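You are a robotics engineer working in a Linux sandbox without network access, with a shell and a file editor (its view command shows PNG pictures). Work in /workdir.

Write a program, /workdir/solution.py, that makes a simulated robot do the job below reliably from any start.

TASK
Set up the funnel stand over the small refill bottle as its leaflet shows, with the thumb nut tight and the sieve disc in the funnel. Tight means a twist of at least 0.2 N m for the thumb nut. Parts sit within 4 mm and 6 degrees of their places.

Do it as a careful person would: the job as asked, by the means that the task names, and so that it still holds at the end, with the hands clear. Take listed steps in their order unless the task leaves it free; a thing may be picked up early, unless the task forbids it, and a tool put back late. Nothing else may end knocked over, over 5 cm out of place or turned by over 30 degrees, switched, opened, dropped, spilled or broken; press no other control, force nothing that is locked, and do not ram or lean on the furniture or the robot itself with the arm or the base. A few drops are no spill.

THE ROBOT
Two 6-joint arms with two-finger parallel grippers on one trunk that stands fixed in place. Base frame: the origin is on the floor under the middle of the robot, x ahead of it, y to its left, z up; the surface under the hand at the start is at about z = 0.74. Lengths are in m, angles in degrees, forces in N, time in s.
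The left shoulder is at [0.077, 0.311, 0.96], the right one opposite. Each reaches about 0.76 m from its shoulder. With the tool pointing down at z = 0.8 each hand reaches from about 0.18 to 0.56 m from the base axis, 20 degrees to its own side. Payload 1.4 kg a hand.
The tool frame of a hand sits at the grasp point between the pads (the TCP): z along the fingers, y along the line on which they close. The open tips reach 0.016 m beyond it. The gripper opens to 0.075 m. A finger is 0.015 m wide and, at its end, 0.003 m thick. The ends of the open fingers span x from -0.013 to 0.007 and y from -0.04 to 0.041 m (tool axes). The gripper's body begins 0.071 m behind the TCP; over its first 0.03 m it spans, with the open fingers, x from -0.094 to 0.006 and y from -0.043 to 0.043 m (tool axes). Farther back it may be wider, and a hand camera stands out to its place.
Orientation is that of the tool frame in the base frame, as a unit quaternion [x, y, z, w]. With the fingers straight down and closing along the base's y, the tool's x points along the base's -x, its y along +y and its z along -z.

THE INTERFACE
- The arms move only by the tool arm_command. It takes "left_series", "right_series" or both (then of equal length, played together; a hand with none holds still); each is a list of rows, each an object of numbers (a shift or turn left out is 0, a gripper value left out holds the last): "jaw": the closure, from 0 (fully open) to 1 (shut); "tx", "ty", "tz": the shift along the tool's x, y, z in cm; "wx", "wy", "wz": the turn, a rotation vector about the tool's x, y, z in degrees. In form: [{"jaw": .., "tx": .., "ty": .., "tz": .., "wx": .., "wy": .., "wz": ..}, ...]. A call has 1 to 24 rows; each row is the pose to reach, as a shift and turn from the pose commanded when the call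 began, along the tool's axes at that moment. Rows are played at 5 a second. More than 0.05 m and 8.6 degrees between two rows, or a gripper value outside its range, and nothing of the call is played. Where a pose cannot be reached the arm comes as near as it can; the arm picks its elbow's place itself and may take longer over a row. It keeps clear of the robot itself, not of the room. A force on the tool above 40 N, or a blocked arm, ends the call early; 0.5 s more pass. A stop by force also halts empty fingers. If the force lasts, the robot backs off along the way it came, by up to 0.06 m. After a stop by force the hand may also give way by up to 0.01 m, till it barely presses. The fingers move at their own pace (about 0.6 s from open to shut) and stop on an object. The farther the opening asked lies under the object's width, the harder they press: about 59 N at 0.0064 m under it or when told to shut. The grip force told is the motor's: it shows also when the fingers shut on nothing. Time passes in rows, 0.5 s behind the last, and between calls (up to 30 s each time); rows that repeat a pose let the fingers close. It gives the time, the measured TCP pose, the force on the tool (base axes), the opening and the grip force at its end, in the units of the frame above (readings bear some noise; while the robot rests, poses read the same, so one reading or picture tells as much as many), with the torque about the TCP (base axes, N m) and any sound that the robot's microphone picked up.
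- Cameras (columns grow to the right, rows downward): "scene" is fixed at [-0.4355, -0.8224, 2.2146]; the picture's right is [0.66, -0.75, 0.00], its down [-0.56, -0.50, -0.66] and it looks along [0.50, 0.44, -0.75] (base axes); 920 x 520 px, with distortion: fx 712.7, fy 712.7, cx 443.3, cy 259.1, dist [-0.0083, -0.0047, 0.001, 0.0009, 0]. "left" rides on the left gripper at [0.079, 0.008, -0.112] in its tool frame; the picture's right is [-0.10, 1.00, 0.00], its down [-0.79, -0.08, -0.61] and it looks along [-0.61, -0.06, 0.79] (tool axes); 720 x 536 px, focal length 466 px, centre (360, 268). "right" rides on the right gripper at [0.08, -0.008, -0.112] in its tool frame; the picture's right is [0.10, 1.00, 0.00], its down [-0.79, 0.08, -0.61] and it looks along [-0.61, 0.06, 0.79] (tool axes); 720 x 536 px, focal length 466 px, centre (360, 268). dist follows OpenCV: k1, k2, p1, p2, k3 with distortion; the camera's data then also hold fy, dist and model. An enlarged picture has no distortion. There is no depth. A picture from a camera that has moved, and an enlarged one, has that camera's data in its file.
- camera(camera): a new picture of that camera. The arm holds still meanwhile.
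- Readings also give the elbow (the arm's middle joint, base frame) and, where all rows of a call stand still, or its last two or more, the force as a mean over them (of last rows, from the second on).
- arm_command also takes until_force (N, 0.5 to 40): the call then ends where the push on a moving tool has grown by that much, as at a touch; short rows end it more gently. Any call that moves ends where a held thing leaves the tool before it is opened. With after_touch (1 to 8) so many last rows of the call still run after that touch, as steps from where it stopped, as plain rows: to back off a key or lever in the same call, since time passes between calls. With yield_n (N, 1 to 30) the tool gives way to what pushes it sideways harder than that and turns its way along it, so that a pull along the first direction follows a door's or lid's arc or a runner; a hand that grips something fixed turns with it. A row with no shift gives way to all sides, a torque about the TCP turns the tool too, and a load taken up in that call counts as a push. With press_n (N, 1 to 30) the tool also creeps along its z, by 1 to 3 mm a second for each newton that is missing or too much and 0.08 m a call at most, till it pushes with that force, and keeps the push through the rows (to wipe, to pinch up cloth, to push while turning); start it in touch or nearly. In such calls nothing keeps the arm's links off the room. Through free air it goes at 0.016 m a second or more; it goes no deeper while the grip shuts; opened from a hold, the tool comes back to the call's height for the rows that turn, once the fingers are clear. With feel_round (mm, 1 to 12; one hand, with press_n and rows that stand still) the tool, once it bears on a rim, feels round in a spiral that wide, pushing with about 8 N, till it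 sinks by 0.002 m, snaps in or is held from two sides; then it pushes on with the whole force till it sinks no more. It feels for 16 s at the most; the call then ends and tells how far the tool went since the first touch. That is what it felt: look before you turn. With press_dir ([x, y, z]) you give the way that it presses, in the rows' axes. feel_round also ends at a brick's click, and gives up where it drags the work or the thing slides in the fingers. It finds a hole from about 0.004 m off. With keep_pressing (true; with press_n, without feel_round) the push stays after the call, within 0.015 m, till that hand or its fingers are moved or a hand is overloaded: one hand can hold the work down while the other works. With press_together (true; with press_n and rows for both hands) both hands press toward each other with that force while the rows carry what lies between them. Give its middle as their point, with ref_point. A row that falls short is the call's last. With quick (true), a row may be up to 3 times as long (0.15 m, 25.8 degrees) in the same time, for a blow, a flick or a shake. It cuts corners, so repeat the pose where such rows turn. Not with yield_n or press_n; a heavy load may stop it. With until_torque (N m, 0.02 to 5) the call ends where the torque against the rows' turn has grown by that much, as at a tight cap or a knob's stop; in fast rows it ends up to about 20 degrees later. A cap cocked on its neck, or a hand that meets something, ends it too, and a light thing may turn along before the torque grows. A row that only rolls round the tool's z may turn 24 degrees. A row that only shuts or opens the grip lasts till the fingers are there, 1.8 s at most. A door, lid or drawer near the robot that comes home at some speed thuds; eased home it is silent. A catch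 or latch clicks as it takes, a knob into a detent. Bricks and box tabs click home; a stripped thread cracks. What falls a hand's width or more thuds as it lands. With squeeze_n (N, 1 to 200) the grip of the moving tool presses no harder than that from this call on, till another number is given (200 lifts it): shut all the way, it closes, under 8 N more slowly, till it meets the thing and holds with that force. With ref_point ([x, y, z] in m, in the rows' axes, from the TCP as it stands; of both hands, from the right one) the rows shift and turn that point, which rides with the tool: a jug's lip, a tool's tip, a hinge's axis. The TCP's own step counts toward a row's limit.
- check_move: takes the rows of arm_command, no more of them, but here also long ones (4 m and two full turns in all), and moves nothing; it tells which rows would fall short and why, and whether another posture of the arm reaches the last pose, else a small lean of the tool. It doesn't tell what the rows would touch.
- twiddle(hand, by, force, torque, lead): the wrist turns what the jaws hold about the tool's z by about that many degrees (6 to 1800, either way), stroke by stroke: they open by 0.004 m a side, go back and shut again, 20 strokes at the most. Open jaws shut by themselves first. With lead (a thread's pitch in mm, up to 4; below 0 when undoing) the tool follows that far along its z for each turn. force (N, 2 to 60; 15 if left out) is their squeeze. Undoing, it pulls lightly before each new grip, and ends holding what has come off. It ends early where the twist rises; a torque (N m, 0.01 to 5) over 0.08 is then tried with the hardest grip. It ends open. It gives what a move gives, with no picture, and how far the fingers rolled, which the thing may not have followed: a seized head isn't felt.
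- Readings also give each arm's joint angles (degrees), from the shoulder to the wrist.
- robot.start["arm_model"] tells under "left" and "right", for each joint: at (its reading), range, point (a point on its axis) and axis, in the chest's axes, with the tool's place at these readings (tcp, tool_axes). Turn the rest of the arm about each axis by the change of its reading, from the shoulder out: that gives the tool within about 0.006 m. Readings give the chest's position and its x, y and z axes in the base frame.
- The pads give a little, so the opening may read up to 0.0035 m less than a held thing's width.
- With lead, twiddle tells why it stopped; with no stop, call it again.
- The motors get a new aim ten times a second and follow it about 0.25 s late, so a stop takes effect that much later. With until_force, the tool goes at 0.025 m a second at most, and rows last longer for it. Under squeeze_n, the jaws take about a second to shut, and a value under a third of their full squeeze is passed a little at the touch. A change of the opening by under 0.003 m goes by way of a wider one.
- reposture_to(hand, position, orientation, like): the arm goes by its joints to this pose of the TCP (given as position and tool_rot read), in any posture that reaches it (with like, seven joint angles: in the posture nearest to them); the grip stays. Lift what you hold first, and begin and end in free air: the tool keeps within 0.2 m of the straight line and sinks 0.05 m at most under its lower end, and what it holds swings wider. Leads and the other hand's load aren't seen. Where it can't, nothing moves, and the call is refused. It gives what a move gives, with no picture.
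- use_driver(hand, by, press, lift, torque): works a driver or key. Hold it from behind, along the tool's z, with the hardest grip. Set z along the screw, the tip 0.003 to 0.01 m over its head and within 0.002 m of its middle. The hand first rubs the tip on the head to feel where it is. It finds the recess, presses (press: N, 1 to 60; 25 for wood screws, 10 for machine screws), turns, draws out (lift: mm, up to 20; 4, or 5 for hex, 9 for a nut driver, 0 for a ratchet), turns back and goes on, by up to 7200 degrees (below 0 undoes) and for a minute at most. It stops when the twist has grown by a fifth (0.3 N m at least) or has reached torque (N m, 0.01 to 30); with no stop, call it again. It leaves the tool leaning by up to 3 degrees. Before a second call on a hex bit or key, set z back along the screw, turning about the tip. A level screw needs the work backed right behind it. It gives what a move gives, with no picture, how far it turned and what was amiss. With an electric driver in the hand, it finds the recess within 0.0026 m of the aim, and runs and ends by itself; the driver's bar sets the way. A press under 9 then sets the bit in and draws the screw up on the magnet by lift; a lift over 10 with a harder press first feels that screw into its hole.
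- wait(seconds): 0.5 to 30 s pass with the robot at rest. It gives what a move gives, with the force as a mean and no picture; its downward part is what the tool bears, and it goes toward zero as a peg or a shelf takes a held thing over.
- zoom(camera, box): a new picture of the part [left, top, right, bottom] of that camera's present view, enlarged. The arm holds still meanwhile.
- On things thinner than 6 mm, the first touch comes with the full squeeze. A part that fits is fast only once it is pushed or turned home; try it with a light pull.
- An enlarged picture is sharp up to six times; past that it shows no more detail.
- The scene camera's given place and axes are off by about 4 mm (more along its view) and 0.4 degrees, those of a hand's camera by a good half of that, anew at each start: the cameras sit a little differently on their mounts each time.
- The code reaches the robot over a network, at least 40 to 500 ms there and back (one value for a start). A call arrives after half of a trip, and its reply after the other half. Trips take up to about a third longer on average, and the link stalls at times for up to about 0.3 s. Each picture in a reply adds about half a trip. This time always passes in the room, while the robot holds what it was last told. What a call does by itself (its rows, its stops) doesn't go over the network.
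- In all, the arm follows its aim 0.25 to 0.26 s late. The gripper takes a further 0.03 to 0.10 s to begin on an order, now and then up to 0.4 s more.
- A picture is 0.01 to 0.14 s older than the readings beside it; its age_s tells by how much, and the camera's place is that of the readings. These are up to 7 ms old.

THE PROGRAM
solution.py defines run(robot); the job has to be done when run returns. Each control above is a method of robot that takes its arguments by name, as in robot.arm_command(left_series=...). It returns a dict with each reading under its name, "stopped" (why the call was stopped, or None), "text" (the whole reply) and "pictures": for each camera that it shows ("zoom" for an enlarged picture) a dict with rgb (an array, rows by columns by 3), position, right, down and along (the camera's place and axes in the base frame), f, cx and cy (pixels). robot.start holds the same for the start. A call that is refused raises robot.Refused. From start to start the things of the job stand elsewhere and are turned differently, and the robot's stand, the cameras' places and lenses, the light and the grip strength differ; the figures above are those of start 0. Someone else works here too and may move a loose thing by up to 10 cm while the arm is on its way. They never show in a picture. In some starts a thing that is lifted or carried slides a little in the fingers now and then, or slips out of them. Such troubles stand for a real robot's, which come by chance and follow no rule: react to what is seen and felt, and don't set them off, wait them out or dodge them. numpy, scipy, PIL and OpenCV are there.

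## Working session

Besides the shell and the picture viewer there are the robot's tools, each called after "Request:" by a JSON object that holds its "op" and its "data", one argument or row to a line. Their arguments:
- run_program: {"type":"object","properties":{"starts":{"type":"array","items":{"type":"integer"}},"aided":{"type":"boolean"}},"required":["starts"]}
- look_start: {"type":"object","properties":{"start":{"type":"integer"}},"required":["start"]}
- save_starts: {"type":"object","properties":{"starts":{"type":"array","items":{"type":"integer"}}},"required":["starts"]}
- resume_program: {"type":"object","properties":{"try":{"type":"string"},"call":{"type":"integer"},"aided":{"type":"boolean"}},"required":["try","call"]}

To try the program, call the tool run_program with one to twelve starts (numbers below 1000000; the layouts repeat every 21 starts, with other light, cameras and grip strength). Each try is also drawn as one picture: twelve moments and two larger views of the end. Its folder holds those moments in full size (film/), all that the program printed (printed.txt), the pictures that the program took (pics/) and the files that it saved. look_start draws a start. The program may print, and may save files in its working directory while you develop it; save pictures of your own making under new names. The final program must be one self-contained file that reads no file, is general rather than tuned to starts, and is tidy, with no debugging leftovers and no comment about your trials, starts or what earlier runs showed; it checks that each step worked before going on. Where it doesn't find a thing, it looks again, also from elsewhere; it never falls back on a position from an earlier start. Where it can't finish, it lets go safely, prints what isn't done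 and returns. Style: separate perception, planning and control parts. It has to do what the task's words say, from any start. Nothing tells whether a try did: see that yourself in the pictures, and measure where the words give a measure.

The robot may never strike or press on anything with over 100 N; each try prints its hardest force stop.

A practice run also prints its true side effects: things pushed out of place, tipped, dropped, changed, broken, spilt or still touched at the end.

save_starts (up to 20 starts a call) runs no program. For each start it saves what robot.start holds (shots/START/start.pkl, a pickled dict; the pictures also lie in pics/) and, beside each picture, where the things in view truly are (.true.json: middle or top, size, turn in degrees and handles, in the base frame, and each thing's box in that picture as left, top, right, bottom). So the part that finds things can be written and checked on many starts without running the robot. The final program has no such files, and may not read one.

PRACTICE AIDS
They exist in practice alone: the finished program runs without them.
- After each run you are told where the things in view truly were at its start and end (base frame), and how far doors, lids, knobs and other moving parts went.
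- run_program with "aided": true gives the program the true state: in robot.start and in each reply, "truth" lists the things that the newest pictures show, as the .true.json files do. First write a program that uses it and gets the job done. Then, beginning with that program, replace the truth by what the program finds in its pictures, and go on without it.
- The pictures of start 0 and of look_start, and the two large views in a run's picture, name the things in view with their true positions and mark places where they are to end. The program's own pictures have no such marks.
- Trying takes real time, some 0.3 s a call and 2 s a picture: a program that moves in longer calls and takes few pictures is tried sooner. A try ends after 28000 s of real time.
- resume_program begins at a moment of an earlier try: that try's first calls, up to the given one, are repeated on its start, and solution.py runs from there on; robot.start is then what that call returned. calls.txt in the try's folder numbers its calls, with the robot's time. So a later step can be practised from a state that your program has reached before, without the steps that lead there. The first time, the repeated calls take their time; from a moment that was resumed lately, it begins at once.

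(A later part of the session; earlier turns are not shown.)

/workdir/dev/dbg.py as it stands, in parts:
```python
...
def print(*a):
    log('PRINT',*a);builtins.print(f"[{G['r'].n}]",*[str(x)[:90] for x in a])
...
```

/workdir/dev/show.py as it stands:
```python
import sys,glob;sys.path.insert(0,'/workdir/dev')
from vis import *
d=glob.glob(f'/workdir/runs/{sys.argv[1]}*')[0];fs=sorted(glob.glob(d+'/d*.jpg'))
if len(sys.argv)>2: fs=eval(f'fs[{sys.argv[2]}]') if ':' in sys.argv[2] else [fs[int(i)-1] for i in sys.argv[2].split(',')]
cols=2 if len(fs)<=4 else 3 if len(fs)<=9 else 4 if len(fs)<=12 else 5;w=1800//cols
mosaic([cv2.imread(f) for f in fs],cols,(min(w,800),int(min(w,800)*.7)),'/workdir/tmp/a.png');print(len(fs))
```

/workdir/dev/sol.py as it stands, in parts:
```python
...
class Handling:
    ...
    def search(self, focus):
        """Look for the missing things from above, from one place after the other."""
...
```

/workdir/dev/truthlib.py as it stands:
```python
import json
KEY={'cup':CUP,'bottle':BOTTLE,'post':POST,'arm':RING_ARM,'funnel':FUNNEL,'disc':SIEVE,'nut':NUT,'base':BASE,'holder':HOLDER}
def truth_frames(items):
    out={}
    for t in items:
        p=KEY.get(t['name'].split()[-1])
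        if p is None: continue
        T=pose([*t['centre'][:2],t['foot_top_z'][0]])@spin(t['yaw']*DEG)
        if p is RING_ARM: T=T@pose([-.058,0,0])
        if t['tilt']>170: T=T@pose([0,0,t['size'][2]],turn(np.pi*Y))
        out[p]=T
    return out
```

```bash
cd /workdir && ls runs/047_start322 && ls runs | tail -60 | tr '\n' ' ' && cat dev/dbg.py | head -150
```

```text
calls.txt
d001.jpg
d002.jpg
d003.jpg
d004.jpg
d005.jpg
d006.jpg
d007.jpg
d008.jpg
d009.jpg
d010.jpg
d011.jpg
d012.jpg
d013.jpg
d014.jpg
d015.jpg
d016.jpg
d017.jpg
d018.jpg
d019.jpg
d020.jpg
d021.jpg
d022.jpg
d023.jpg
d024.jpg
d025.jpg
d026.jpg
d027.jpg
d028.jpg
d029.jpg
d030.jpg
d031.jpg
d032.jpg
d033.jpg
d034.jpg
d035.jpg
d036.jpg
d037.jpg
d038.jpg
d039.jpg
d040.jpg
d041.jpg
d042.jpg
d043.jpg
d044.jpg
d045.jpg
d046.jpg
d047.jpg
d048.jpg
d049.jpg
d050.jpg
d051.jpg
d052.jpg
d053.jpg
d054.jpg
d055.jpg
d056.jpg
d057.jpg
d058.jpg
d059.jpg
d060.jpg
d061.jpg
d062.jpg
d063.jpg
d064.jpg
d065.jpg
d066.jpg
d067.jpg
d068.jpg
d069.jpg
d070.jpg
d071.jpg
d072.jpg
d073.jpg
d074.jpg
d075.jpg
d076.jpg
d077.jpg
d078.jpg
d079.jpg
d080.jpg
d081.jpg
d082.jpg
d083.jpg
d084.jpg
d085.jpg
d086.jpg
d087.jpg
d088.jpg
d089.jpg
d090.jpg
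d091.jpg
film
film.png
find_148_post.pkl
job0.pkl
job116.pkl
job146.pkl
job148.pkl
job155.pkl
job184.pkl
job218.pkl
job224.pkl
job226.pkl
job252.pkl
job289.pkl
job519.pkl
job52.pkl
job523.pkl
job558.pkl
job591.pkl
job82.pkl
joints.pkl
log.txt
pics
printed.txt
raw.txt
solution.py
views.pkl
042_start200 042_start201 042_start202 042_start203 042_start204 042_start205 042_start206 042_start207 042_start208 042_start209 042_start210 042_start211 044_start300 044_start301 044_start302 044_start303 044_start304 044_start305 044_start306 044_start307 044_start315 044_start316 044_start317 044_start318 045_start212 045_start213 045_start214 045_start215 045_start216 045_start217 045_start218 045_start219 045_start220 045_start222 045_start229 045_start231 046_start221 046_start223 046_start224 046_start225 046_start226 046_start227 046_start228 046_start230 046_start232 046_start236 046_start241 046_start250 047_start320 047_start321 047_start322 047_start323 047_start324 047_start325 047_start326 047_start327 047_start329 047_start330 047_start331 047_start332 

# ---------------------------------------------------------------- development only
import pickle,time,json,os,traceback,builtins
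np.set_printoptions(precision=1,suppress=True,linewidth=220)
U=np.array([1e3,1e3,1e3,1/DEG,1/DEG,1/DEG]);G={}
def log(*a):
    with open('log.txt','a') as f: builtins.print(f"[{G['r'].n} {G['r'].t:.0f}s]",*a,file=f)
def print(*a):
    log('PRINT',*a);builtins.print(f"[{G['r'].n}]",*[str(x)[:90] for x in a])
T0,CAP=time.time(),3600
class Capped(BaseException): pass
class Spy:
    def __init__(s,robot): s.r=robot;s.start=robot.start;s.Refused=robot.Refused;s.n=0;s.t=0;s.last=robot.start;s.truth={};s.seen={}
    def __getattr__(s,k):
        def f(**kw):
            if time.time()-T0>CAP or s.n>1100: raise Capped()
            r=getattr(s.r,k)(**kw);s.n+=1;s.last=r;s.t=r.get('time',s.t)
            for t in r.get('truth',[]):
                key=t['name'].split()[-1];old=s.truth.get(key);s.truth[key]=t;s.seen[key]=s.n
                held=[a.load.part.name.split()[-1] for a in G['h'].arms.values() if a.load] if 'h' in G else []
                if old and key not in held and key not in G.get('busy',()) and norm(np.subtract(old['centre'],t['centre']))>.003: log('   MOVED',key,old['centre'],'->',t['centre'],'tilt',t['tilt'],'yaw',old['yaw'],t['yaw'])
            if k=='arm_command':
                sd='left' if 'left_series' in kw else 'right';rows=kw[sd+'_series']
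                with open('raw.txt','a') as f: builtins.print(s.n,sd,len(rows),{a:round(b,2) for a,b in rows[-1].items()},{a:b for a,b in kw.items() if 'series' not in a},r[sd+'_position'],r[sd+'_joint angles'],r[sd+'_ft_force'],r[sd+'_wrist_torque'],[l for l in r['text'].split('\n') if not l.startswith(('left_','right_','chest','time'))],file=f)
            odd=[l for l in r['text'].split('\n') if l.strip() and not l.startswith(('left_','right_','chest','time')) and 'allow a turn' not in l]
            if odd and k in('arm_command','wait'): log('   TEXT',[o[:150] for o in odd])
            return r
        return f
    def tr(s,p):
        n=p.name.split()[-1];t=s.truth.get(n);return f"T{'' if s.seen.get(n,0)>s.n-4 else '(old)'}:{t['centre']} y{t['yaw']} t{t['tilt']}" if t else ''
NPIC=[0]
def draw(view,items,tag='',screens=()):
    im=np.ascontiguousarray(view.rgb[:,:,::-1])
    for (sh,T),col in zip(items,[(0,255,0),(255,0,255),(255,255,0),(0,255,255)]*5):
        for p in Outline(sh,T,view,[s for s in list(screens)+items if s[0] is not sh]).pixels: cv2.circle(im,(int(p[0]*8),int(p[1]*8)),7,col,-1,cv2.LINE_AA,3)
    NPIC[0]+=1;cv2.putText(im,f'{NPIC[0]} {tag}',(3,18),0,0.6,(0,0,255),2);cv2.imwrite(f'd{NPIC[0]:03d}.jpg',im);return f'd{NPIC[0]}'
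FITS=[];_fit=fit
def fit(shape,guess,view,*a,**k):
    f=_fit(shape,guess,view,*a,**k);FITS.append((shape,view,f));del FITS[:-40];return f
def wrap(owner,name,before=None,after=None):
    old=owner[name] if isinstance(owner,dict) else getattr(owner,name)
    def new(*a,**k):
        st=before(*a) if before else None;r=old(*a,**k)
        try:
            if after: after(st,r,*a)
        except Exception: log('DBGERR',traceback.format_exc()[-300:])
        return r
    owner.__setitem__(name,new) if isinstance(owner,dict) else setattr(owner,name,new)
def sf(f): return f'{f.score:.2f}/{f.share:.2f}'
def rel(p,T,ref):
    e=gap(p.nearest(T,ref),ref);R=ref[:3,:3];return np.r_[R.T@e[:3],R.T@e[3:]]*U
def a_exam(old,r,w,p,v):
    T=w.loose.get(p);fs=[f for sh,_,f in FITS[-2-p.reversible:]];G['busy']=G.get('busy',())
    log(' examine',p.name,*map(sf,fs),'NONE' if T is None else ('at',(T[:3,3]*1e3).round().tolist(),'tilt',round(angle_between(T[:3,2],Z)/DEG),'d',(gap(p.nearest(T,old),old)*U).round(1).tolist()),G['r'].tr(p),draw(v,[(p.shape,fs[0].frame if T is None else T)],'exam '+p.name,w.screens()))
wrap(Workplace,'examine',lambda w,p,v:w.loose.get(p),a_exam)
def a_rev(old,r,w,v,*a):
    for p,T in old.items():
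        if p not in w.loose: log('  review LOST',p.name,draw(v,[(p.shape,T)],'lost',w.screens()))
        elif not p.near(w.loose[p],T,8,6): log('  review moved',p.name,gap(p.nearest(w.loose[p],T),T)*U,G['r'].tr(p),draw(v,[(p.shape,w.loose[p])],'moved',w.screens()))
wrap(Workplace,'review',lambda w,*a:dict(w.loose),a_rev)
def b_load(w,a,*x): FITS.clear();return a.load.frame
def a_load(old,v,w,a,*x): (G.get('screw') and FITS[-1][2].score>.7) or log(' load',' '.join(('|' if u is v else '')+'%.0f'%(f.score*100) for _,u,f in FITS),gap(a.load.frame,old)*U,'w',round(a.width*1e3,1),draw(v,[(a.load.part.shape,a.held)],'load'))
wrap(Workplace,'check_load',b_load,a_load)
def a_gauge(_,r,w,p,exp,rec,views,*a):
    for (_,v,an),(_,_,f) in zip(FITS[::2],FITS[1::2]):
        home=w.things[rec];drift=rec.nearest(an.frame,home)@inv(home)
        log('    ',v.camera,sf(an),sf(f),rel(p,inv(drift)@f.frame,exp),draw(v,[(p.shape,f.frame),(rec.shape,an.frame)],v.camera+' '+p.name))
    log(' gauge',p.name,rel(p,r[0],exp),'sd %.1f'%(r[1]*1e3),G['r'].tr(p))
wrap(Workplace,'gauge',lambda *a:FITS.clear(),a_gauge)
def a_find(old,r,w,p,views,*a):
    if len(views)>5 and not os.path.exists('views.pkl'):
        with open('views.pkl','wb') as f: Pk(f).dump((w.rig,[{k:x for k,x in vars(v).items() if k not in('soft','screens')} for v in views],G['r'].truth))
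    if len(views)>1 and G['r'].n>60:
        with open(f"find_{G.get('mv')}_{p.name.split()[-1]}.pkl",'wb') as f: Pk(f).dump((w.rig,[{k:x for k,x in vars(v).items() if k not in('soft','screens')} for v in views],G['r'].truth,w.others(p)))
    if len(views)>1: log('  find',p.name,len(views),r and (w.loose[p][:3,3]*1e3).round(),r and round(angle_between(w.loose[p][:3,2],Z)/DEG),G['r'].tr(p))
wrap(Workplace,'find',None,a_find)
wrap(Workplace,'sight_base',None,lambda _,r,w,*v:log('  base',[x.camera for x in v],r,sf(FITS[-1][2]) if FITS else '',None if w.rig.base is None else (w.rig.base[:3,3]*1e3).round()))
def b_take(h,p,t):
    G['part']=p.name.split()[-1];log('TAKE',p.name,t.side,p.grips.index(t.grip),'lean',round(np.arcsin(-(t.start@t.hold)[2,0])/DEG),'cost %.1f'%t.cost,'->',t.berth.seat.receiver.name if t.berth.seat.receiver else (t.berth.frame[:3,3].round(2),round(angle_between(t.berth.frame[:3,2],Z)/DEG)))
wrap(Handling,'move',b_take)
def a_carry(_,r,a,frames,**k):
    if 'berth' in G and a.load: log('     carry',len(frames),rel(a.load.part,a.held,G['berth'].frame),'M %.2f'%a.torque[2],'w %.1f'%(a.width*1e3),r or '')
wrap(Arm,'carry',None,a_carry)
wrap(globals(),'descend',None,lambda _,r,a,f,hs:log('     descended',rel(a.load.part,a.held,shifted(f,hs[-1]*MM*Z)),'lead',a.lead*U))
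wrap(Handling,'insert',lambda h,a,b:G.update(berth=b),lambda _,r,*a:log(' insert',r))
wrap(Screwing,'drive',lambda s:G.update(screw=1) or log(' screw',round(s.first/DEG),round(s.last/DEG)),lambda _,r,*a:G.pop('screw') and log(' screwed',r))
def a_stroke(nm):
    def f(a0,r,s):
        t=G['r'].truth
        log('     ',nm,r,round((a0-s.angle)/DEG),'axis',(s.axis[:3,3]*1e3).round(1),'hand',rel(NUT,s.arm.tool@inv(s.taken),s.axis)[:3],'grip',((s.taken[:3,3]-s.hold[:3,3])*1e3).round(1),'M %.2f'%s.arm.torque[2],'w %.1f'%(s.arm.width*1e3),*(['N',t['nut']['centre'][2],t['nut']['yaw'],'A',t['arm']['yaw'],t['arm']['tilt'],'P',t['post']['yaw']] if 'nut' in t else []))
    return f
for nm in('run_down','tighten'): wrap(Screwing,nm,lambda s:s.angle,a_stroke(nm))
wrap(Handling,'ring_pose',None,lambda _,r,h:log(' ring',gap(r,h.place.things[RING_ARM])*U,G['r'].tr(RING_ARM),G['r'].tr(POST)))
wrap(Handling,'align_ring',lambda h:G.update(part='arm'))
wrap(globals(),'twist',lambda a,p,an:a.tool,lambda t,r,a,p,an:log(' twist',round(an/DEG,1),gap(a.tool,t)*U,'M',a.torque[2],G['r'].tr(RING_ARM),G['r'].tr(POST),G['r'].tr(NUT)))
wrap(Workplace,'audit',lambda w,v:(FITS.clear(),list(w.mounted))[1],lambda m,r,w,v:log(' audit',len(v),[p.name for p in r],[p.name for p in m if p not in w.mounted],[sf(f) for _,_,f in FITS][:21]))
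wrap(globals(),'agreeing',None,lambda _,r,p,g,pr,s:len(r)<len(s) and log('     dropped',[i for i,x in enumerate(s) if not any(x is y for y in r)],'of',len(s)))
JOINTS=[]
wrap(Arm,'send',lambda a,c,*x,**k:[a.reading,a.command,*c],lambda c,r,a,*x,**k:JOINTS.append((G['r'].n,a.side,bool(a.load),r,np.array(c),a.reading)))
def b_attempt(job,step):
    def traced():
        try: step()
        except Setback: raise
        except Exception as e: log(traceback.format_exc()[-900:]);print('BUG',repr(e)[:100]);raise Capped()
    return traced
_attempt=Job.attempt;Job.attempt=lambda job,step:_attempt(job,b_attempt(job,step))
def b_grip(a,w,*x):
    if w==0 and not a.load: G['pre']=a.tool;G['busy']=[G['part'],'arm' if G['part']=='nut' else '']
def a_grip(_,r,a,w,*x):
    if w==0 and not a.load and not G.get('screw'): log(' grip w %.1f'%(a.width*1e3),'miss',G.get('miss'),'shift',gap(a.tool,G['pre'])*U)
wrap(Arm,'grip',b_grip,a_grip)
wrap(Arm,'settle',None,lambda _,r,a,goal,*x:G.update(miss=(goal[:3,:3].T@-a.miss(goal)[:3]*1e3).round(1)))
PARTS={p.name:p for p in THINGS}
class Pk(pickle.Pickler):
    def persistent_id(s,o):
        if isinstance(o,Part): return 'P'+o.name
        if isinstance(o,Spy): return 'R'
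        if isinstance(o,type) and globals().get(o.__name__) is o and o.__module__==Part.__module__: return 'C'+o.__name__
def save(job):
    cams=job.place.cameras;job.place.cameras=None
    with open(f"job{G['r'].n}.pkl",'wb') as f: Pk(f).dump((job.handling,{k:v for k,v in vars(job).items() if k not in('handling','place','arms')}))
    job.place.cameras=cams
def load(robot,path):
    class Un(pickle.Unpickler):
        def persistent_load(s,k): return robot if k=='R' else PARTS[k[1:]] if k[0]=='P' else globals()[k[1:]]
    return Un(open(path,'rb')).load()
def b_move(job):
    G['h']=job.handling;G['busy']=();G['mv']=G['r'].n;log('MOVE cpu %.0f'%time.process_time());save(job)
wrap(Job,'move',b_move)
_run=run
def run(robot):
    G['r']=Spy(robot)
    try: _run(G['r'])
    except Capped: print('CAPPED')
    except Exception: print(traceback.format_exc()[-700:])
    pickle.dump(JOINTS,open('joints.pkl','wb'));log('cwd',os.getcwd())
    builtins.print('calls',G['r'].n,'time %.0f'%G['r'].t,'cpu %.0f'%time.process_time())
```

```bash
cd /workdir && grep -h " ring \[\|twist\|gauge sieve\|gauge funnel" runs/047_start322/log.txt | cut -c1-220; cat dev/off.py | head -60
```

```text
[523 1028s]  ring [ 0.8  0.2  1.2  0.4 -0.6 -1.7] T:[0.468, -0.048, 0.927] y-92.0 t0 T:[0.47, 0.01, 0.853] y-91.0 t0
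[542 1063s]  gauge funnel [ 3.1  2.8 -3.4 -0.6 -0.1 -0. ] sd 0.6 T:[0.471, -0.085, 0.991] y1.0 t0
[558 1081s]  gauge funnel [-0.3 -0.3 -0.   0.1  0.2 -0. ] sd 0.5 T:[0.467, -0.085, 0.91] y1.0 t0
[578 1119s]  gauge sieve disc [ 3.1 -2.7 -2.9  0.1  0.1  0. ] sd 0.7 T:[0.471, -0.087, 0.979] y176.0 t1
[591 1133s]  gauge sieve disc [ 2.   1.  -2.8  0.1 -2.3 -0. ] sd 0.6 T:[0.467, -0.083, 0.949] y176.0 t0
import sys,glob,pickle,json,time
sys.path.insert(0,'/workdir/dev')
from sol import *
import sol
from vis import *
exec(open('/workdir/dev/truthlib.py').read())
np.set_printoptions(precision=1,suppress=True,linewidth=200)
U=np.array([1e3,1e3,1e3,1/DEG,1/DEG,1/DEG]);PARTS={p.name:p for p in THINGS}
class Un(pickle.Unpickler):
    def persistent_load(s,k): return None if k=='R' else PARTS[k[1:]] if k[0]=='P' else getattr(sol,k[1:])
def load(path): return Un(open(glob.glob('/workdir/runs/'+path)[0],'rb')).load()
def pic(run,name):
    d=json.load(open(f'/workdir/runs/{run}/pics/{name}.json'));d['rgb']=cv2.imread(f'/workdir/runs/{run}/pics/{name}.png')[:,:,::-1].copy();return d
def pics_by_call(run):
    calls=[int(l.split()[0]) for l in open(f'/workdir/runs/{run}/calls.txt') if l.split()[-1] in('camera','zoom')]
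    names=[f.split('/')[-1][:-4] for f in sorted(glob.glob(f'/workdir/runs/{run}/pics/*.png'),key=lambda f:int(f.split('/')[-1].split('_')[0]))][3:]
    return dict(zip(calls,names))
def overlay(view,items,screens=()):
    im=np.ascontiguousarray(view.rgb[:,:,::-1])
    for (sh,T),col in zip(items,[(0,255,0),(255,0,255),(255,255,0),(0,255,255)]*5):
        for p in Outline(sh,T,view,list(screens)).pixels: cv2.circle(im,(int(p[0]*8),int(p[1]*8)),7,col,-1,cv2.LINE_AA,3)
    return im
```

```bash
cd /workdir && cat dev/src/65_contact.py dev/src/60_control.py
```

```text
# ======================================================================================
# Control: seating a held part. The arm is soft and feels no small forces, so contact shows by position.
# ======================================================================================

SNUG, TIGHT = 0.25, 0.5     # N m as read; the joints' friction is in it, so it is well over what is asked for
THREAD_START, PITCH = 7, 1  # mm: how far over its seat the nut meets the thread, and how far it sinks in a turn


def height_over(arm, frame):
    return gap(arm.held, frame)[2] / MM


def descend(arm, frame, heights):
    """Lower the held part to heights in mm over a pose, making up for sag on the way."""
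    for height in heights:
        arm.line(shifted(frame, height * MM * Z) @ inv(arm.load.frame), 0.006)


def sink(arm, frame, floor, slack):
    """Let the held part down to floor mm over a pose, in small circles that widen where it catches.

    Returns whether it got there, or to within slack mm of it.
    """
    catches = 0
    while catches < 5:
        height, rows = height_over(arm, frame), np.arange(1, 21 if catches else 11)
        heights = np.maximum(height - 1.5 * rows, max(floor - 1, height - (2 if catches else 15)))
        radii = (0.8 + min(1.2 * catches, 3.6) if catches else 0.6) * np.sqrt(np.sin(np.pi * rows / len(rows)).clip(0))
        offsets = np.c_[radii * np.cos(1.3 * rows), radii * np.sin(1.3 * rows), heights] * MM
        if arm.carry(shifted(frame, offsets), push=-1.0 * Z if catches else None):
            return False
        left = height_over(arm, frame) - floor
        catches = catches + 1 if height - floor - left < 1 else 0
        if left < 1 or (left < slack and catches > 1):
            return True
    return False


def enter_by_corner(arm, mouth, corner):
    """Start the sharp-edged post into a square hole: low corner first, over into the hole's corner, then upright."""
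    descend(arm, tilted_in(mouth, corner, 10, 3, 0), [16, 12, 8, 5, 2])
    arm.carry([tilted_in(mouth, corner, 10, 3, height) for height in (0, -1, -2, -2, -2)],
              push=np.outer([0.2, 0.4, 0.6, 0.8, 1], -Z))
    arm.carry([tilted_in(mouth, corner, 10, inset, -2) for inset in (2, 1, 0, 0, -0.3, 0, -0.3, 0)],
              push=np.outer([0, 0, 0, 0.25, 0.5, 0.8, 0.8, 0.8], corner) - Z)
    arm.carry([tilted_in(mouth, corner, tilt, 0, 0.4 * tilt - 6) for tilt in (9, 8, 7, 6, 5, 4, 3, 2, 1, 0, 0)],
              push=0.5 * corner - 1.2 * Z)


def twist(arm, point, angle):
    """Turn what the hand holds about an upright axis, a degree at a time, until it has followed by an angle."""
    start = arm.tool
    for step in np.arange(1, 16) * np.sign(angle) * DEG:
        arm.follow([pivoted(start, point, step * Z)] * 2)
        if gap(arm.tool, start)[5] / angle > 1 or abs(arm.torque[2]) > 2 * TIGHT:
            return


class Screwing:
    """Turns the held nut down its stud, in strokes between two angles about its seat.

    The hand's camera measures each new grip, since fingers that reach too low would drag the ring arm round.
    """

    def __init__(self, arm, place, seat, first, last):
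        self.arm, self.place, self.axis, self.first, self.last = arm, place, seat, first, last
        self.grip, frame = arm.load.grip, arm.load.frame
        self.hold = inv(shifted(frame, self.grip.depth * MM * Z - carry(frame, np.array(self.grip.point) * MM)))
        self.measure()

    @property
    def angle(self):
        return gap(self.arm.tool @ inv(self.hold), self.axis)[5]

    def measure(self):
        self.place.check_load(self.arm)
        self.axis = pose(self.arm.held[:3, 3], self.axis[:3, :3])
        self.taken = inv(self.axis @ spin(self.angle)) @ self.arm.tool

    def arc(self, end, step):
        """The nut's poses from the present angle to another."""
        return self.axis @ spin(np.linspace(self.angle, end, int(abs(end - self.angle) / step) + 2)[1:])

    def run_down(self):
        """A brisk stroke. Returns whether the nut has met resistance."""
        return bool(self.arm.follow(self.arc(self.last, 7 * DEG) @ self.taken, push=-1.0 * Z, until_torque=SNUG))

    def tighten(self):
        """A stroke in small steps, with the twist read after each. Returns whether the nut is tight."""
        for tool in self.arc(self.last, 5 * DEG) @ self.taken:
            self.arm.follow([tool] * 2, push=-1.0 * Z)
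            if self.arm.torque[2] > TIGHT:
                return True
        return False

    def regrip(self):
        """Let go of the nut, swing back and take it again; lower, if the fingers miss it."""
        arm = self.arm
        arm.follow([arm.tool])
        arm.load = None
        for _ in range(3):
            arm.grip(0.042)
            nuts = self.arc(self.first, 8 * DEG)
            arm.follow(nuts @ self.hold)
            arm.settle(nuts[-1] @ self.hold, 1.5 * MM, 3)
            arm.grip(0)
            if self.grip.fits(arm.width):
                arm.take(NUT, self.grip, Berth(nuts[-1]))
                return self.measure()
            self.axis = shifted(self.axis, -2 * MM * Z)
        raise Setback("the fingers keep missing the thumb nut")

    def drive(self):
        """Returns whether the nut came tight. That must show in two grips, since a finger might have met something."""
        proofs = 0
        for _ in range(int((THREAD_START / PITCH + 4) * 2 * np.pi / (self.first - self.last))):
            proofs = proofs + 1 if (proofs or self.run_down()) and self.tighten() else 0
            if proofs == 2:
                return True
            self.regrip()
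        return False


# ======================================================================================
# Control: moving an arm to true poses
# ======================================================================================

@dataclass
class Load:
    part: Part
    grip: Grip
    frame: np.ndarray       # the part's pose in the tool's frame
    origin: Berth           # where it was taken


class Arm:
    """One arm. Rows count from the last commanded pose, so that is tracked, as is its lead over the tool."""

    def __init__(self, robot, rig, side):
        self.robot, self.rig, self.side = robot, rig, side
        self.note(robot.start)
        self.command, self.lead = self.reading, np.zeros(6)
        self.load, self.shut = None, False

    def note(self, reply):
        side = self.side
        self.reading = read_tool(reply, side)
        self.width, self.torque = reply[side + "_grip_width"], np.array(reply[side + "_wrist_torque"])

    @property
    def tool(self):
        return self.rig.true_tool(self.side, self.reading)

    @property
    def held(self):
        """The pose of the part in the hand."""
        return self.tool @ self.load.frame

    def commands_for(self, tools, push):
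        """Commands for true poses, allowing for friction; push is a force for the held part's foot to exert."""
        joints = self.rig.joints(self.side, np.asarray(tools))
        moves = np.diff(joints, axis=0, prepend=joints_for(self.side, self.reading)[None]) / (0.15 * DEG)
        drags = list(itertools.accumulate(moves, lambda drag, move: np.clip(drag + move, -1, 1), initial=0))
        offsets = FRICTION * drags[1:]
        if push is not None:
            points, axes, reading = chain(self.side, joints)
            foot = (reading @ self.load.frame)[:, None, :3, 3]
            offsets += dot(np.cross(axes, foot - points), np.reshape(push, (-1, 1, 3))) / STIFFNESS
        return [nudged(reading, self.lead) for reading in chain(self.side, joints + offsets)[2]]

    def rows(self, commands):
        steps = (gap(inv(self.command) @ command, pose()) for command in commands)
        return [dict(zip(("tx", "ty", "tz", "wx", "wy", "wz"), np.r_[step[:3] * 100, step[3:] / DEG].tolist()))
                for step in steps]

    def send(self, commands, width=None, **options):
        """Play up to 24 commanded poses. Returns why the arm stopped early, or None."""
        rows = self.rows(commands)
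        if width is not None:
            rows[0]["jaw"], self.shut = float(np.clip(1 - width / OPEN, 0, 1)), width == 0
        try:
            reply = self.robot.arm_command(**{self.side + "_series": rows}, **options)
        except self.robot.Refused as refusal:
            raise Setback(f"the {self.side} arm refused a move ({refusal})")
        self.note(reply)
        stopped = reply["stopped"] or ("out of reach" if "out of reach" in reply["text"] else None)
        self.command = self.reading if stopped else commands[-1]
        slipped = "left the tool" in str(stopped)
        if self.load and self.shut and (slipped or self.width < 1.5 * MM):
            name, self.load = self.load.part.name, None
            raise Setback(f"the {name} is no longer in the fingers")
        return stopped

    def follow(self, tools, width=None, push=None, **options):
        """Go through true poses. Returns why the arm stopped early, or None."""
        commands, last = [], self.command
        for command in self.commands_for(tools, push):
            commands.extend(straight(last, command, 0.04, 8.4 * DEG))
            last = command
        for first in range(0, len(commands), 24):
            stopped = self.send(commands[first:first + 24], width, **options)
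            if stopped:
                return stopped
        return None

    def miss(self, goal):
        """From the tool to a goal, measured at the foot of what it holds."""
        held = self.load.frame if self.load else pose()
        return gap(goal @ held, self.tool @ held)

    def learn(self, goal, gain=0.6):
        """Add to the command's lead what the tool, in free air, is off its goal."""
        limit = np.r_[[0.025] * 3, [3 * DEG] * 3]
        self.lead = np.clip(self.lead + gain * gap(goal, self.tool), -limit, limit)

    def travel(self, tools, width=None):
        """Go through free air. An arm that is held up backs off along its way."""
        way = np.array([self.tool, *tools])
        stopped = self.follow(tools, width)
        miss = gap(tools[-1], self.tool)
        if stopped or norm(miss[:3]) > 0.025 or norm(miss[3:]) > 4 * DEG:
            if not stopped:
                reached = norm(way[:, :3, 3] - self.tool[:3, 3], axis=1).argmin()
                self.follow(way[max(reached - 3, 0):][::-1])
            self.command, self.lead = self.reading, np.zeros(6)
            raise Blocked(f"the {self.side} arm did not get through ({stopped or 'it fell short'})")
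        self.learn(tools[-1])

    def line(self, goal, step=0.015):
        self.travel(straight(self.tool, goal, step))

    def settle(self, goal, within=1.2 * MM, tries=5):
        """Work against sag and friction until the tool is at its goal."""
        for _ in range(tries):
            if norm(self.miss(goal)[:3]) < within:
                break
            self.travel([goal])

    def carry(self, frames, **options):
        """Take the held part through poses. Returns why the arm stopped early, or None."""
        return self.follow(np.asarray(frames) @ inv(self.load.frame), **options)

    def take(self, part, grip, origin):
        """Note that the fingers have shut on a part, which centres it between them."""
        frame = inv(self.tool) @ origin.frame
        self.load = Load(part, grip, shifted(frame, -Y * carry(frame, np.array(grip.point) * MM)[1]), origin)

    def grip(self, width, squeeze=200):
        return self.send([self.command] * 3, width, squeeze_n=squeeze)
```

```bash
cd /workdir && cat > tmp/skewstat.py <<'EOF'
import re,glob,json,os,numpy as np
rows=[]
for d in sorted(glob.glob('runs/0[34]*_start*')):
    f=d+'/log.txt'
    if not os.path.exists(f): continue
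    L=open(f).read().split('\n')
    ring=[l for l in L if ' ring [' in l]
    sv=[l for l in L if 'gauge sieve' in l];fn=[l for l in L if 'gauge funnel' in l]
    if not ring or not sv or 'T:' not in sv[-1]: continue
    st=int(d.split('start')[1])
    def T(l,i=0):
        m=re.findall(r'T(?:\(old\))?:\[([^\]]*)\] y(-?[\d.]+)',l)
        return (np.array(eval(m[i][0])),float(m[i][1])) if len(m)>i else None
    sk=[float(re.search(r'ring \[([^\]]*)\]',l).group(1).split()[-1]) for l in ring]
    post=T(ring[-1],1);arm=T(ring[-1],0)
    if post is None: continue
    s=T(sv[-1])[0];f_=T(fn[-1])[0]
    yaw=-135 if st%21 in(4,13) else -90
    u=np.array([np.cos(np.radians(yaw)),np.sin(np.radians(yaw))]);v=np.array([-u[1],u[0]])
    home=post[0][:2]+0.095*u
    print(d[5:],'L%2d'%(st%21),sk,'armyaw',arm[1]-yaw,'post',(post[1]-yaw+45)%90-45,'funnel',((f_[:2]-home)@np.c_[u,v]*1e3).round(1),'sieve',((s[:2]-home)@np.c_[u,v]*1e3).round(1))
EOF
python3 tmp/skewstat.py
```

```text
032_start0 L 0 [-2.0, -0.8] armyaw -1.0 post -1.0 funnel [0. 0.] sieve [0. 1.]
032_start12 L12 [-1.7, 0.1] armyaw 0.0 post -1.0 funnel [1. 2.] sieve [1. 1.]
032_start15 L15 [-4.0, -1.0] armyaw -2.0 post -1.0 funnel [-0. -1.] sieve [-0. -3.]
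032_start16 L16 [-2.6, -0.7] armyaw 0.0 post -1.0 funnel [2. 1.] sieve [4. 1.]
032_start19 L19 [-2.6, 0.0] armyaw 0.0 post 0.0 funnel [ 2. -0.] sieve [ 3. -0.]
032_start2 L 2 [-3.1, -1.5, -0.4] armyaw -1.0 post 0.0 funnel [-1. -2.] sieve [-2. -2.]
032_start5 L 5 [-1.8, -1.1] armyaw -1.0 post -1.0 funnel [0. 0.] sieve [3. 1.]
032_start6 L 6 [-2.5, -0.7] armyaw -1.0 post -1.0 funnel [ 2. -0.] sieve [2. 2.]
032_start7 L 7 [-2.4, -0.1] armyaw 0.0 post -1.0 funnel [ 1. -1.] sieve [ 1. -0.]
032_start9 L 9 [-4.3, -0.6] armyaw -1.0 post -1.0 funnel [1. 1.] sieve [ 2. -0.]
034_start0 L 0 [-1.6, -0.3] armyaw -1.0 post -1.0 funnel [0. 2.] sieve [0. 3.]
034_start1 L 1 [-2.3, -0.2] armyaw 0.0 post -1.0 funnel [0. 1.] sieve [0. 2.]
034_start14 L14 [-2.3, -0.9] armyaw -1.0 post -1.0 funnel [0. 1.] sieve [-1.  2.]
034_start15 L15 [-1.5, -0.8] armyaw -2.0 post -1.0 funnel [-0. -2.] sieve [-1. -1.]
034_start16 L16 [-3.1, -1.0] armyaw 0.0 post -1.0 funnel [1. 1.] sieve [2. 1.]
034_start17 L17 [-3.5, 0.3] armyaw 0.0 post -1.0 funnel [0. 1.] sieve [-1. -1.]
034_start2 L 2 [-1.4, 0.1] armyaw -1.0 post -1.0 funnel [0. 1.] sieve [-1. -1.]
036_start100 L16 [-2.8, -0.9] armyaw -1.0 post -1.0 funnel [ 1. -0.] sieve [1. 2.]
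036_start102 L18 [-2.9, -0.4] armyaw 0.0 post -1.0 funnel [0. 1.] sieve [-1.  1.]
036_start103 L19 [-1.1] armyaw -1.0 post -1.0 funnel [-0. -1.] sieve [-1.  0.]
036_start104 L20 [-2.9, 1.3] armyaw 1.0 post -1.0 funnel [0. 2.] sieve [0. 1.]
036_start105 L 0 [-0.9] armyaw -1.0 post -1.0 funnel [0. 1.] sieve [0. 1.]
036_start106 L 1 [-1.9, -0.3] armyaw 0.0 post -1.0 funnel [ 2. -0.] sieve [0. 1.]
036_start107 L 2 [-2.6, -0.7] armyaw -1.0 post -1.0 funnel [-1. -1.] sieve [-0. -2.]
036_start108 L 3 [-1.5, -0.0] armyaw -1.0 post -1.0 funnel [-0. -1.] sieve [-1.  0.]
036_start109 L 4 [-0.5] armyaw -1.0 post -1.0 funnel [-1.   0.7] sieve [-0.2 -0. ]
036_start110 L 5 [-1.2] armyaw -2.0 post -1.0 funnel [ 1. -1.] sieve [0. 0.]
036_start111 L 6 [-0.6] armyaw -1.0 post -1.0 funnel [ 1. -1.] sieve [0. 0.]
037_start101 L17 [-1.9, -1.2] armyaw -2.0 post -1.0 funnel [-0. -2.] sieve [-0. -1.]
037_start112 L 7 [-1.1] armyaw -2.0 post -1.0 funnel [1. 1.] sieve [ 1. -1.]
037_start113 L 8 [-1.6, -0.4] armyaw -1.0 post -1.0 funnel [0. 1.] sieve [0. 1.]
037_start114 L 9 [-1.9, -0.9] armyaw -1.0 post -1.0 funnel [0. 1.] sieve [-1.  2.]
037_start115 L10 [-3.1, -1.1] armyaw -1.0 post -1.0 funnel [0. 2.] sieve [0. 2.]
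037_start116 L11 [-2.1, -0.2] armyaw 0.0 post -1.0 funnel [0. 0.] sieve [-0. -1.]
037_start117 L12 [-1.3, -0.1] armyaw -1.0 post -1.0 funnel [0. 0.] sieve [0. 1.]
037_start118 L13 [-0.8] armyaw -1.0 post -1.0 funnel [-1.  -0.7] sieve [-1.7 -0. ]
037_start119 L14 [-2.6, -0.8] armyaw -1.0 post -1.0 funnel [ 1. -1.] sieve [2. 1.]
037_start121 L16 [-2.5, -0.8] armyaw 0.0 post -1.0 funnel [0. 1.] sieve [0. 3.]
037_start123 L18 [-1.9, 0.3] armyaw 0.0 post -1.0 funnel [1. 1.] sieve [ 2. -0.]
038_start124 L19 [-2.0, -0.2] armyaw 0.0 post -1.0 funnel [-1.  2.] sieve [-1.  2.]
038_start125 L20 [-2.4, -1.2] armyaw -1.0 post -1.0 funnel [0. 0.] sieve [-1.  0.]
038_start126 L 0 [-2.3, -0.2] armyaw -1.0 post -1.0 funnel [0. 0.] sieve [0. 1.]
038_start127 L 1 [-2.8, -1.0] armyaw -1.0 post -1.0 funnel [1. 1.] sieve [1. 2.]
038_start128 L 2 [-0.7] armyaw -1.0 post -1.0 funnel [-0. -1.] sieve [-1.  1.]
038_start129 L 3 [-1.4, -0.4] armyaw -1.0 post -1.0 funnel [-0.  1.] sieve [-1.  3.]
038_start130 L 4 [-1.6, -0.3] armyaw 0.0 post -1.0 funnel [0.5 2.1] sieve [-1.   0.7]
038_start131 L 5 [-1.1] armyaw -2.0 post -1.0 funnel [-0. -1.] sieve [ 1. -3.]
038_start132 L 6 [-2.2, 1.7, -1.5] armyaw -2.0 post -1.0 funnel [ 1. -0.] sieve [-1.  2.]
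038_start133 L 7 [-1.8, -0.3] armyaw 0.0 post -1.0 funnel [2. 1.] sieve [0. 3.]
038_start134 L 8 [-1.1] armyaw -1.0 post -1.0 funnel [ 1. -0.] sieve [ 1. -0.]
038_start141 L15 [-2.6, -0.4] armyaw -1.0 post -1.0 funnel [ 1. -1.] sieve [ 2. -2.]
039_start142 L16 [-2.8, -1.4, -1.3] armyaw -1.0 post -1.0 funnel [1. 2.] sieve [1. 3.]
039_start143 L17 [-2.4, -0.0] armyaw 0.0 post -1.0 funnel [1. 2.] sieve [0. 2.]
039_start144 L18 [-1.7, -1.0] armyaw -1.0 post -1.0 funnel [-1.  0.] sieve [-1.  0.]
039_start145 L19 [-2.6, -0.3] armyaw 0.0 post -1.0 funnel [-0. -1.] sieve [0. 1.]
039_start146 L20 [-1.7, -0.5] armyaw -1.0 post -1.0 funnel [0. 1.] sieve [-1.  1.]
039_start147 L 0 [-3.7, 0.2] armyaw 0.0 post -1.0 funnel [0. 1.] sieve [0. 2.]
039_start148 L 1 [-2.3, 0.2] armyaw 0.0 post -1.0 funnel [0. 1.] sieve [0. 3.]
039_start149 L 2 [-2.9, -0.3] armyaw -1.0 post -1.0 funnel [0. 1.] sieve [0. 0.]
039_start150 L 3 [-1.8, -0.7] armyaw -1.0 post -1.0 funnel [ 1. -1.] sieve [-0. -2.]
039_start151 L 4 [-1.2] armyaw -1.0 post -1.0 funnel [-0.2 -1.4] sieve [-0.2 -1.4]
039_start153 L 6 [-0.7] armyaw -1.0 post -1.0 funnel [-1. -1.] sieve [ 2. -1.]
039_start154 L 7 [-1.9, -0.9] armyaw -1.0 post -1.0 funnel [ 2. -2.] sieve [-1. -1.]
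045_start212 L 2 [-2.2, -0.6] armyaw -1.0 post -1.0 funnel [0. 1.] sieve [-1.  1.]
045_start213 L 3 [-2.7, -1.1] armyaw -2.0 post -1.0 funnel [ 1. -0.] sieve [-1. -1.]
045_start214 L 4 [-1.4] armyaw -1.0 post -1.0 funnel [ 1.2 -1.4] sieve [ 1.9 -2.1]
045_start215 L 5 [-1.3] armyaw -2.0 post -1.0 funnel [-1. -2.] sieve [-1.  1.]
045_start216 L 6 [-1.6] armyaw -2.0 post -1.0 funnel [-0. -2.] sieve [-1.  0.]
045_start217 L 7 [-2.1, -0.8] armyaw -1.0 post -1.0 funnel [-1. -2.] sieve [-0. -2.]
045_start218 L 8 [-2.3, -0.3] armyaw 0.0 post -1.0 funnel [-0. -1.] sieve [ 1. -1.]
045_start219 L 9 [-2.4, -1.2] armyaw -1.0 post -1.0 funnel [0. 0.] sieve [-1.  1.]
045_start220 L10 [-2.7, -0.6] armyaw 0.0 post -1.0 funnel [0. 2.] sieve [1. 2.]
045_start222 L12 [-2.0, -1.0] armyaw -1.0 post -1.0 funnel [-0. -1.] sieve [0. 1.]
045_start229 L19 [-2.8, 0.3] armyaw 0.0 post -1.0 funnel [0. 2.] sieve [0. 3.]
045_start231 L 0 [-2.3, -1.4] armyaw -2.0 post -1.0 funnel [-0. -2.] sieve [0. 0.]
046_start221 L11 [-1.4] armyaw -2.0 post -1.0 funnel [-0. -1.] sieve [ 1. -0.]
046_start223 L13 [-1.3] armyaw -1.0 post -1.0 funnel [-1.  -2.1] sieve [-0.2 -2.8]
046_start225 L15 [-1.4] armyaw -2.0 post -1.0 funnel [-0. -2.] sieve [-0. -3.]
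046_start226 L16 [-2.3, -1.1] armyaw -1.0 post -1.0 funnel [-0. -1.] sieve [ 1. -0.]
046_start227 L17 [-2.3, -1.3] armyaw -1.0 post -1.0 funnel [-0. -1.] sieve [ 1. -0.]
046_start228 L18 [-3.3, 0.1] armyaw 0.0 post -1.0 funnel [0. 2.] sieve [0. 1.]
046_start230 L20 [-2.1, -0.2] armyaw 0.0 post -1.0 funnel [1. 1.] sieve [0. 0.]
046_start232 L 1 [-2.0, 0.0] armyaw 0.0 post 0.0 funnel [ 1. -0.] sieve [1. 2.]
046_start236 L 5 [-0.4] armyaw -1.0 post -1.0 funnel [-1.  0.] sieve [-2.  0.]
046_start241 L10 [-3.1, -0.7] armyaw 0.0 post -1.0 funnel [-0. -1.] sieve [2. 1.]
046_start250 L19 [-2.9, 0.2] armyaw 0.0 post -1.0 funnel [1. 2.] sieve [-1.  2.]
047_start320 L 5 [-2.0, -0.8] armyaw -1.0 post -1.0 funnel [-0. -1.] sieve [-0. -1.]
047_start321 L 6 [-2.2, -1.0] armyaw -1.0 post -1.0 funnel [-0. -1.] sieve [-1.  1.]
047_start322 L 7 [-1.7] armyaw -2.0 post -1.0 funnel [-0. -3.] sieve [-2. -3.]
047_start323 L 8 [-2.8, -0.2] armyaw 0.0 post -1.0 funnel [0. 0.] sieve [ 1. -0.]
047_start324 L 9 [-2.1, -0.3] armyaw -1.0 post -1.0 funnel [0. 1.] sieve [-1.  1.]
047_start325 L10 [-3.2, -0.8] armyaw 0.0 post -1.0 funnel [2. 2.] sieve [2. 2.]
047_start326 L11 [-1.9, 0.1] armyaw 0.0 post -1.0 funnel [ 1. -1.] sieve [ 1. -1.]
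047_start327 L12 [-2.0, -1.0] armyaw -1.0 post -1.0 funnel [-1. -2.] sieve [-0. -2.]
047_start329 L14 [-3.6, -1.5] armyaw -2.0 post -1.0 funnel [-0. -2.] sieve [-1.  0.]
047_start330 L15 [-2.2, -0.8] armyaw -1.0 post -1.0 funnel [0. 0.] sieve [-1. -1.]
047_start331 L16 [-2.5, -1.9, -1.2] armyaw -1.0 post -1.0 funnel [1. 1.] sieve [1. 1.]
047_start332 L17 [-3.4, -1.0] armyaw -1.0 post -1.0 funnel [-0. -1.] sieve [-0. -3.]
```

```bash
cd /workdir && grep -n "TAKE funnel" runs/047_start327/log.txt | head; awk '/TAKE funnel/{f=1} f' runs/047_start327/log.txt | grep -v "carry\|  base" | head -60 | cut -c1-230; python3 dev/show.py 047_start327 72,73,75,77,78,80
```

```text
202:[506 1040s] TAKE funnel left 1 lean 60 cost 1.5 -> ring arm
210:[519 1060s] TAKE funnel left 0 lean 59 cost 1.2 -> ring arm
226:[550 1170s] TAKE funnel left 0 lean 60 cost 1.5 -> ring arm
238:[570 1240s] TAKE funnel left 1 lean 60 cost 1.8 -> ring arm
[506 1040s] TAKE funnel left 1 lean 60 cost 1.5 -> ring arm
[510 1052s]  examine funnel 0.00/0.00 0.82/0.46 ('at', [570.0, 215.0, 741.0], 'tilt', 1, 'd', [0.3, 0.1, 3.3, 0.6, 0.0, 0.0]) T:[0.568, 0.218, 0.779] y-42.0 t0 d71
[512 1054s]  examine funnel 0.82/0.40 0.83/0.40 ('at', [573.0, 213.0, 740.0], 'tilt', 0, 'd', [3.1, -2.4, -0.5, -0.2, 0.1, 0.0]) T:[0.568, 0.218, 0.779] y-42.0 t0 d72
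[514 1055s]  examine funnel 0.78/0.42 0.79/0.41 ('at', [578.0, 211.0, 740.0], 'tilt', 0, 'd', [5.5, -1.8, 0.2, -0.1, 0.1, 0.0]) T:[0.568, 0.218, 0.779] y-42.0 t0 d73
[516 1057s]  examine funnel 0.81/0.45 0.83/0.45 ('at', [572.0, 213.0, 740.0], 'tilt', 1, 'd', [-6.3, 1.9, -0.1, 0.1, -0.1, -0.0]) T:[0.568, 0.218, 0.779] y-42.0 t0 d74
[518 1058s]  examine funnel 0.00/0.00 0.81/0.61 ('at', [574.0, 207.0, 741.0], 'tilt', 1, 'd', [1.5, -5.8, 0.6, 0.4, 0.3, 0.0]) T:[0.568, 0.218, 0.779] y-42.0 t0 d75
[519 1060s] PRINT Setback: the funnel is not where it was.
[519 1060s] MOVE cpu 65
[519 1060s] TAKE funnel left 0 lean 59 cost 1.2 -> ring arm
[521 1062s]  examine funnel 0.86/0.50 0.83/0.46 ('at', [571.0, 216.0, 741.0], 'tilt', 0, 'd', [-2.4, 9.5, -0.0, -0.4, -0.4, -0.0]) T:[0.568, 0.218, 0.779] y-42.0 t0 d76
[523 1064s]  examine funnel 0.14/0.47 0.00/0.00 NONE T:[0.568, 0.218, 0.779] y-42.0 t0 d77
[523 1064s] PRINT Setback: the funnel is not where it was.
[523 1064s] MOVE cpu 66
[528 1078s]   find funnel 2 False False T:[0.568, 0.218, 0.779] y-42.0 t0
[530 1085s]   find funnel 3 False False T:[0.568, 0.218, 0.779] y-42.0 t0
[532 1093s]   find funnel 4 False False T:[0.568, 0.218, 0.779] y-42.0 t0
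[536 1111s]   find funnel 5 False False T:[0.568, 0.218, 0.779] y-42.0 t0
[539 1122s]   find funnel 6 False False T:[0.568, 0.218, 0.779] y-42.0 t0
[541 1132s]   find funnel 7 False False T:[0.568, 0.218, 0.779] y-42.0 t0
[544 1146s]   find funnel 8 False False T:[0.568, 0.218, 0.779] y-42.0 t0
[548 1162s]   find funnel 9 [568. 214. 739.] 0 T:[0.568, 0.218, 0.779] y-42.0 t0
[550 1170s]  examine funnel 0.81/0.85 0.81/0.85 ('at', [569.0, 215.0, 740.0], 'tilt', 0, 'd', [0.3, 0.6, 0.9, -0.2, -0.0, 0.0]) T:[0.568, 0.218, 0.779] y-42.0 t0 d78
[550 1170s]  audit 10 [] [] ['0.77/0.45', '0.91/0.38', '0.00/0.00', '0.83/0.44', '0.00/0.00', '0.84/0.35', '0.91/0.20', '0.00/0.00', '0.00/0.00', '0.00/0.00', '0.21/0.19', '0.77/0.54', '0.00/0.00', '0.00/0.00', '0.00/0.00', '0.00/
[550 1170s] MOVE cpu 100
[550 1170s] TAKE funnel left 0 lean 60 cost 1.5 -> ring arm
[552 1176s]  examine funnel 0.86/0.53 0.87/0.53 ('at', [570.0, 214.0, 741.0], 'tilt', 0, 'd', [1.9, -0.6, 1.0, 0.3, -0.1, -0.0]) T:[0.568, 0.218, 0.779] y-42.0 t0 d79
[554 1178s]  examine funnel 0.17/0.67 0.00/0.00 NONE T:[0.568, 0.218, 0.779] y-42.0 t0 d80
[554 1178s] PRINT Setback: the funnel is not where it was.
[554 1178s] MOVE cpu 101
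[559 1192s]   find funnel 2 False False T:[0.568, 0.218, 0.779] y-42.0 t0
[562 1206s]   find funnel 3 False False T:[0.568, 0.218, 0.779] y-42.0 t0
[564 1215s]   find funnel 4 False False T:[0.568, 0.218, 0.779] y-42.0 t0
[568 1229s]   find funnel 5 [569. 215. 739.] 0 T:[0.568, 0.218, 0.779] y-42.0 t0
[570 1240s]  examine funnel 0.82/0.82 0.81/0.82 ('at', [569.0, 215.0, 740.0], 'tilt', 0, 'd', [0.3, 0.4, 0.7, -0.1, 0.0, 0.0]) T:[0.568, 0.218, 0.779] y-42.0 t0 d81
[570 1240s]  audit 6 ['ring arm', 'thumb nut'] [] ['0.21/1.00', '0.16/1.00', '0.18/1.00', '0.56/1.00', '0.75/1.00', '0.23/1.00', '0.21/1.00', '0.25/0.71', '0.23/0.65', '0.10/0.72', '0.21/0.58', '0.24/0.75', '0.27/0.50', '0.23/0.65
[570 1240s] MOVE cpu 127
[570 1240s] TAKE funnel left 1 lean 60 cost 1.8 -> ring arm
[572 1254s]  examine funnel 0.87/0.54 0.87/0.55 ('at', [570.0, 215.0, 741.0], 'tilt', 1, 'd', [0.6, -0.7, 1.0, 0.4, -0.1, -0.0]) T:[0.568, 0.218, 0.779] y-42.0 t0 d82
[574 1256s]  examine funnel 0.88/0.52 0.88/0.52 ('at', [570.0, 215.0, 740.0], 'tilt', 1, 'd', [0.5, 0.2, -0.2, 0.0, -0.1, -0.0]) T:[0.568, 0.218, 0.779] y-42.0 t0 d83
[577 1261s]  grip w 56.7 miss [-0.1 -1.1  0.3] shift [ 2.  -0.1  1.3 -0.1 -0.1  0.4]
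[579 1263s]  load |81 [ 0.2  1.1 -1.  -0.  -1.1  0. ] w 56.7 d84
[585 1278s]  load |84 84 69 [-0.   0.2 -0.6 -0.2  0.7  0.4] w 56.7 d85
[585 1278s]      left 0.00/0.00 0.84/0.83 [-0.2  0.1  0.   0.2  0.1  0. ] d86
[585 1278s]      right 0.63/0.89 0.85/0.56 [ 2.   0.  -1.4 -0.5  0.2 -0. ] d87
[585 1278s]      scene 0.00/0.00 0.67/0.06 [-3.8  0.5  1.8 -0.2 -1.2  0. ] d88
[585 1278s]  gauge funnel [ 1.9 -0.  -1.4 -0.4  0.1 -0. ] sd 2.9 T:[0.519, -0.134, 0.989] y-43.0 t1
[593 1289s]      descended [ 0.9 -0.7  2.2 -0.1 -0.2 -0. ] lead [-0.2 -2.3  4.5 -0.6 -0.4  0.7]
[597 1303s]  insert True
[603 1307s]      left 0.73/0.44 0.85/0.83 [ 1.  -0.4  0.2  0.4  0.6 -0. ] d89
[603 1307s]      right 0.67/0.45 0.77/0.86 [-0.3 -1.   0.8  0.4 -0.3 -0. ] d90
[603 1307s]      scene 0.00/0.00 0.00/0.00 [ 0.  0.  0. -0.  0. -0.] d91
[603 1307s]  gauge funnel [-0.3 -0.5  0.6  0.4  0.2  0. ] sd 0.7 T:[0.518, -0.134, 0.91] y-43.0 t0
[603 1307s] MOVE cpu 129
[603 1307s] TAKE sieve disc right 0 lean 23 cost 0.0 -> funnel
[608 1326s]  examine sieve disc 0.78/1.00 0.78/1.00 ('at', [517.0, -290.0, 741.0], 'tilt', 0, 'd', [0.3, 0.3, 0.9, -0.0, -0.1, 0.0]) T:[0.522, -0.286, 0.755] y-36.0 t0 d92
[610 1328s]  examine sieve disc 0.75/1.00 0.76/1.00 ('at', [517.0, -292.0, 741.0], 'tilt', 0, 'd', [-0.2, -1.8, 0.3, -0.0, -0.1, 0.0]) T:[0.522, -0.286, 0.755] y-36.0 t0 d93
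[614 1334s]  grip w 10.4 miss [0.4 0.7 0.2] shift [-0.9  0.6 -0.7 -0.1  0.1  0.1]
[616 1335s]  load |75 [ 0.5  0.8 -2.2  0.1  0.1 -0. ] w 10.4 d94
[623 1351s]  load |72 67 81 [-0.4 -0.5 -0.2  0.   0.2 -0. ] w 10.4 d95
[623 1351s]      right 0.85/0.65 0.72/0.79 [ 1.8 -0.2 -2.  -0.1  0.  -0. ] d96
6
```

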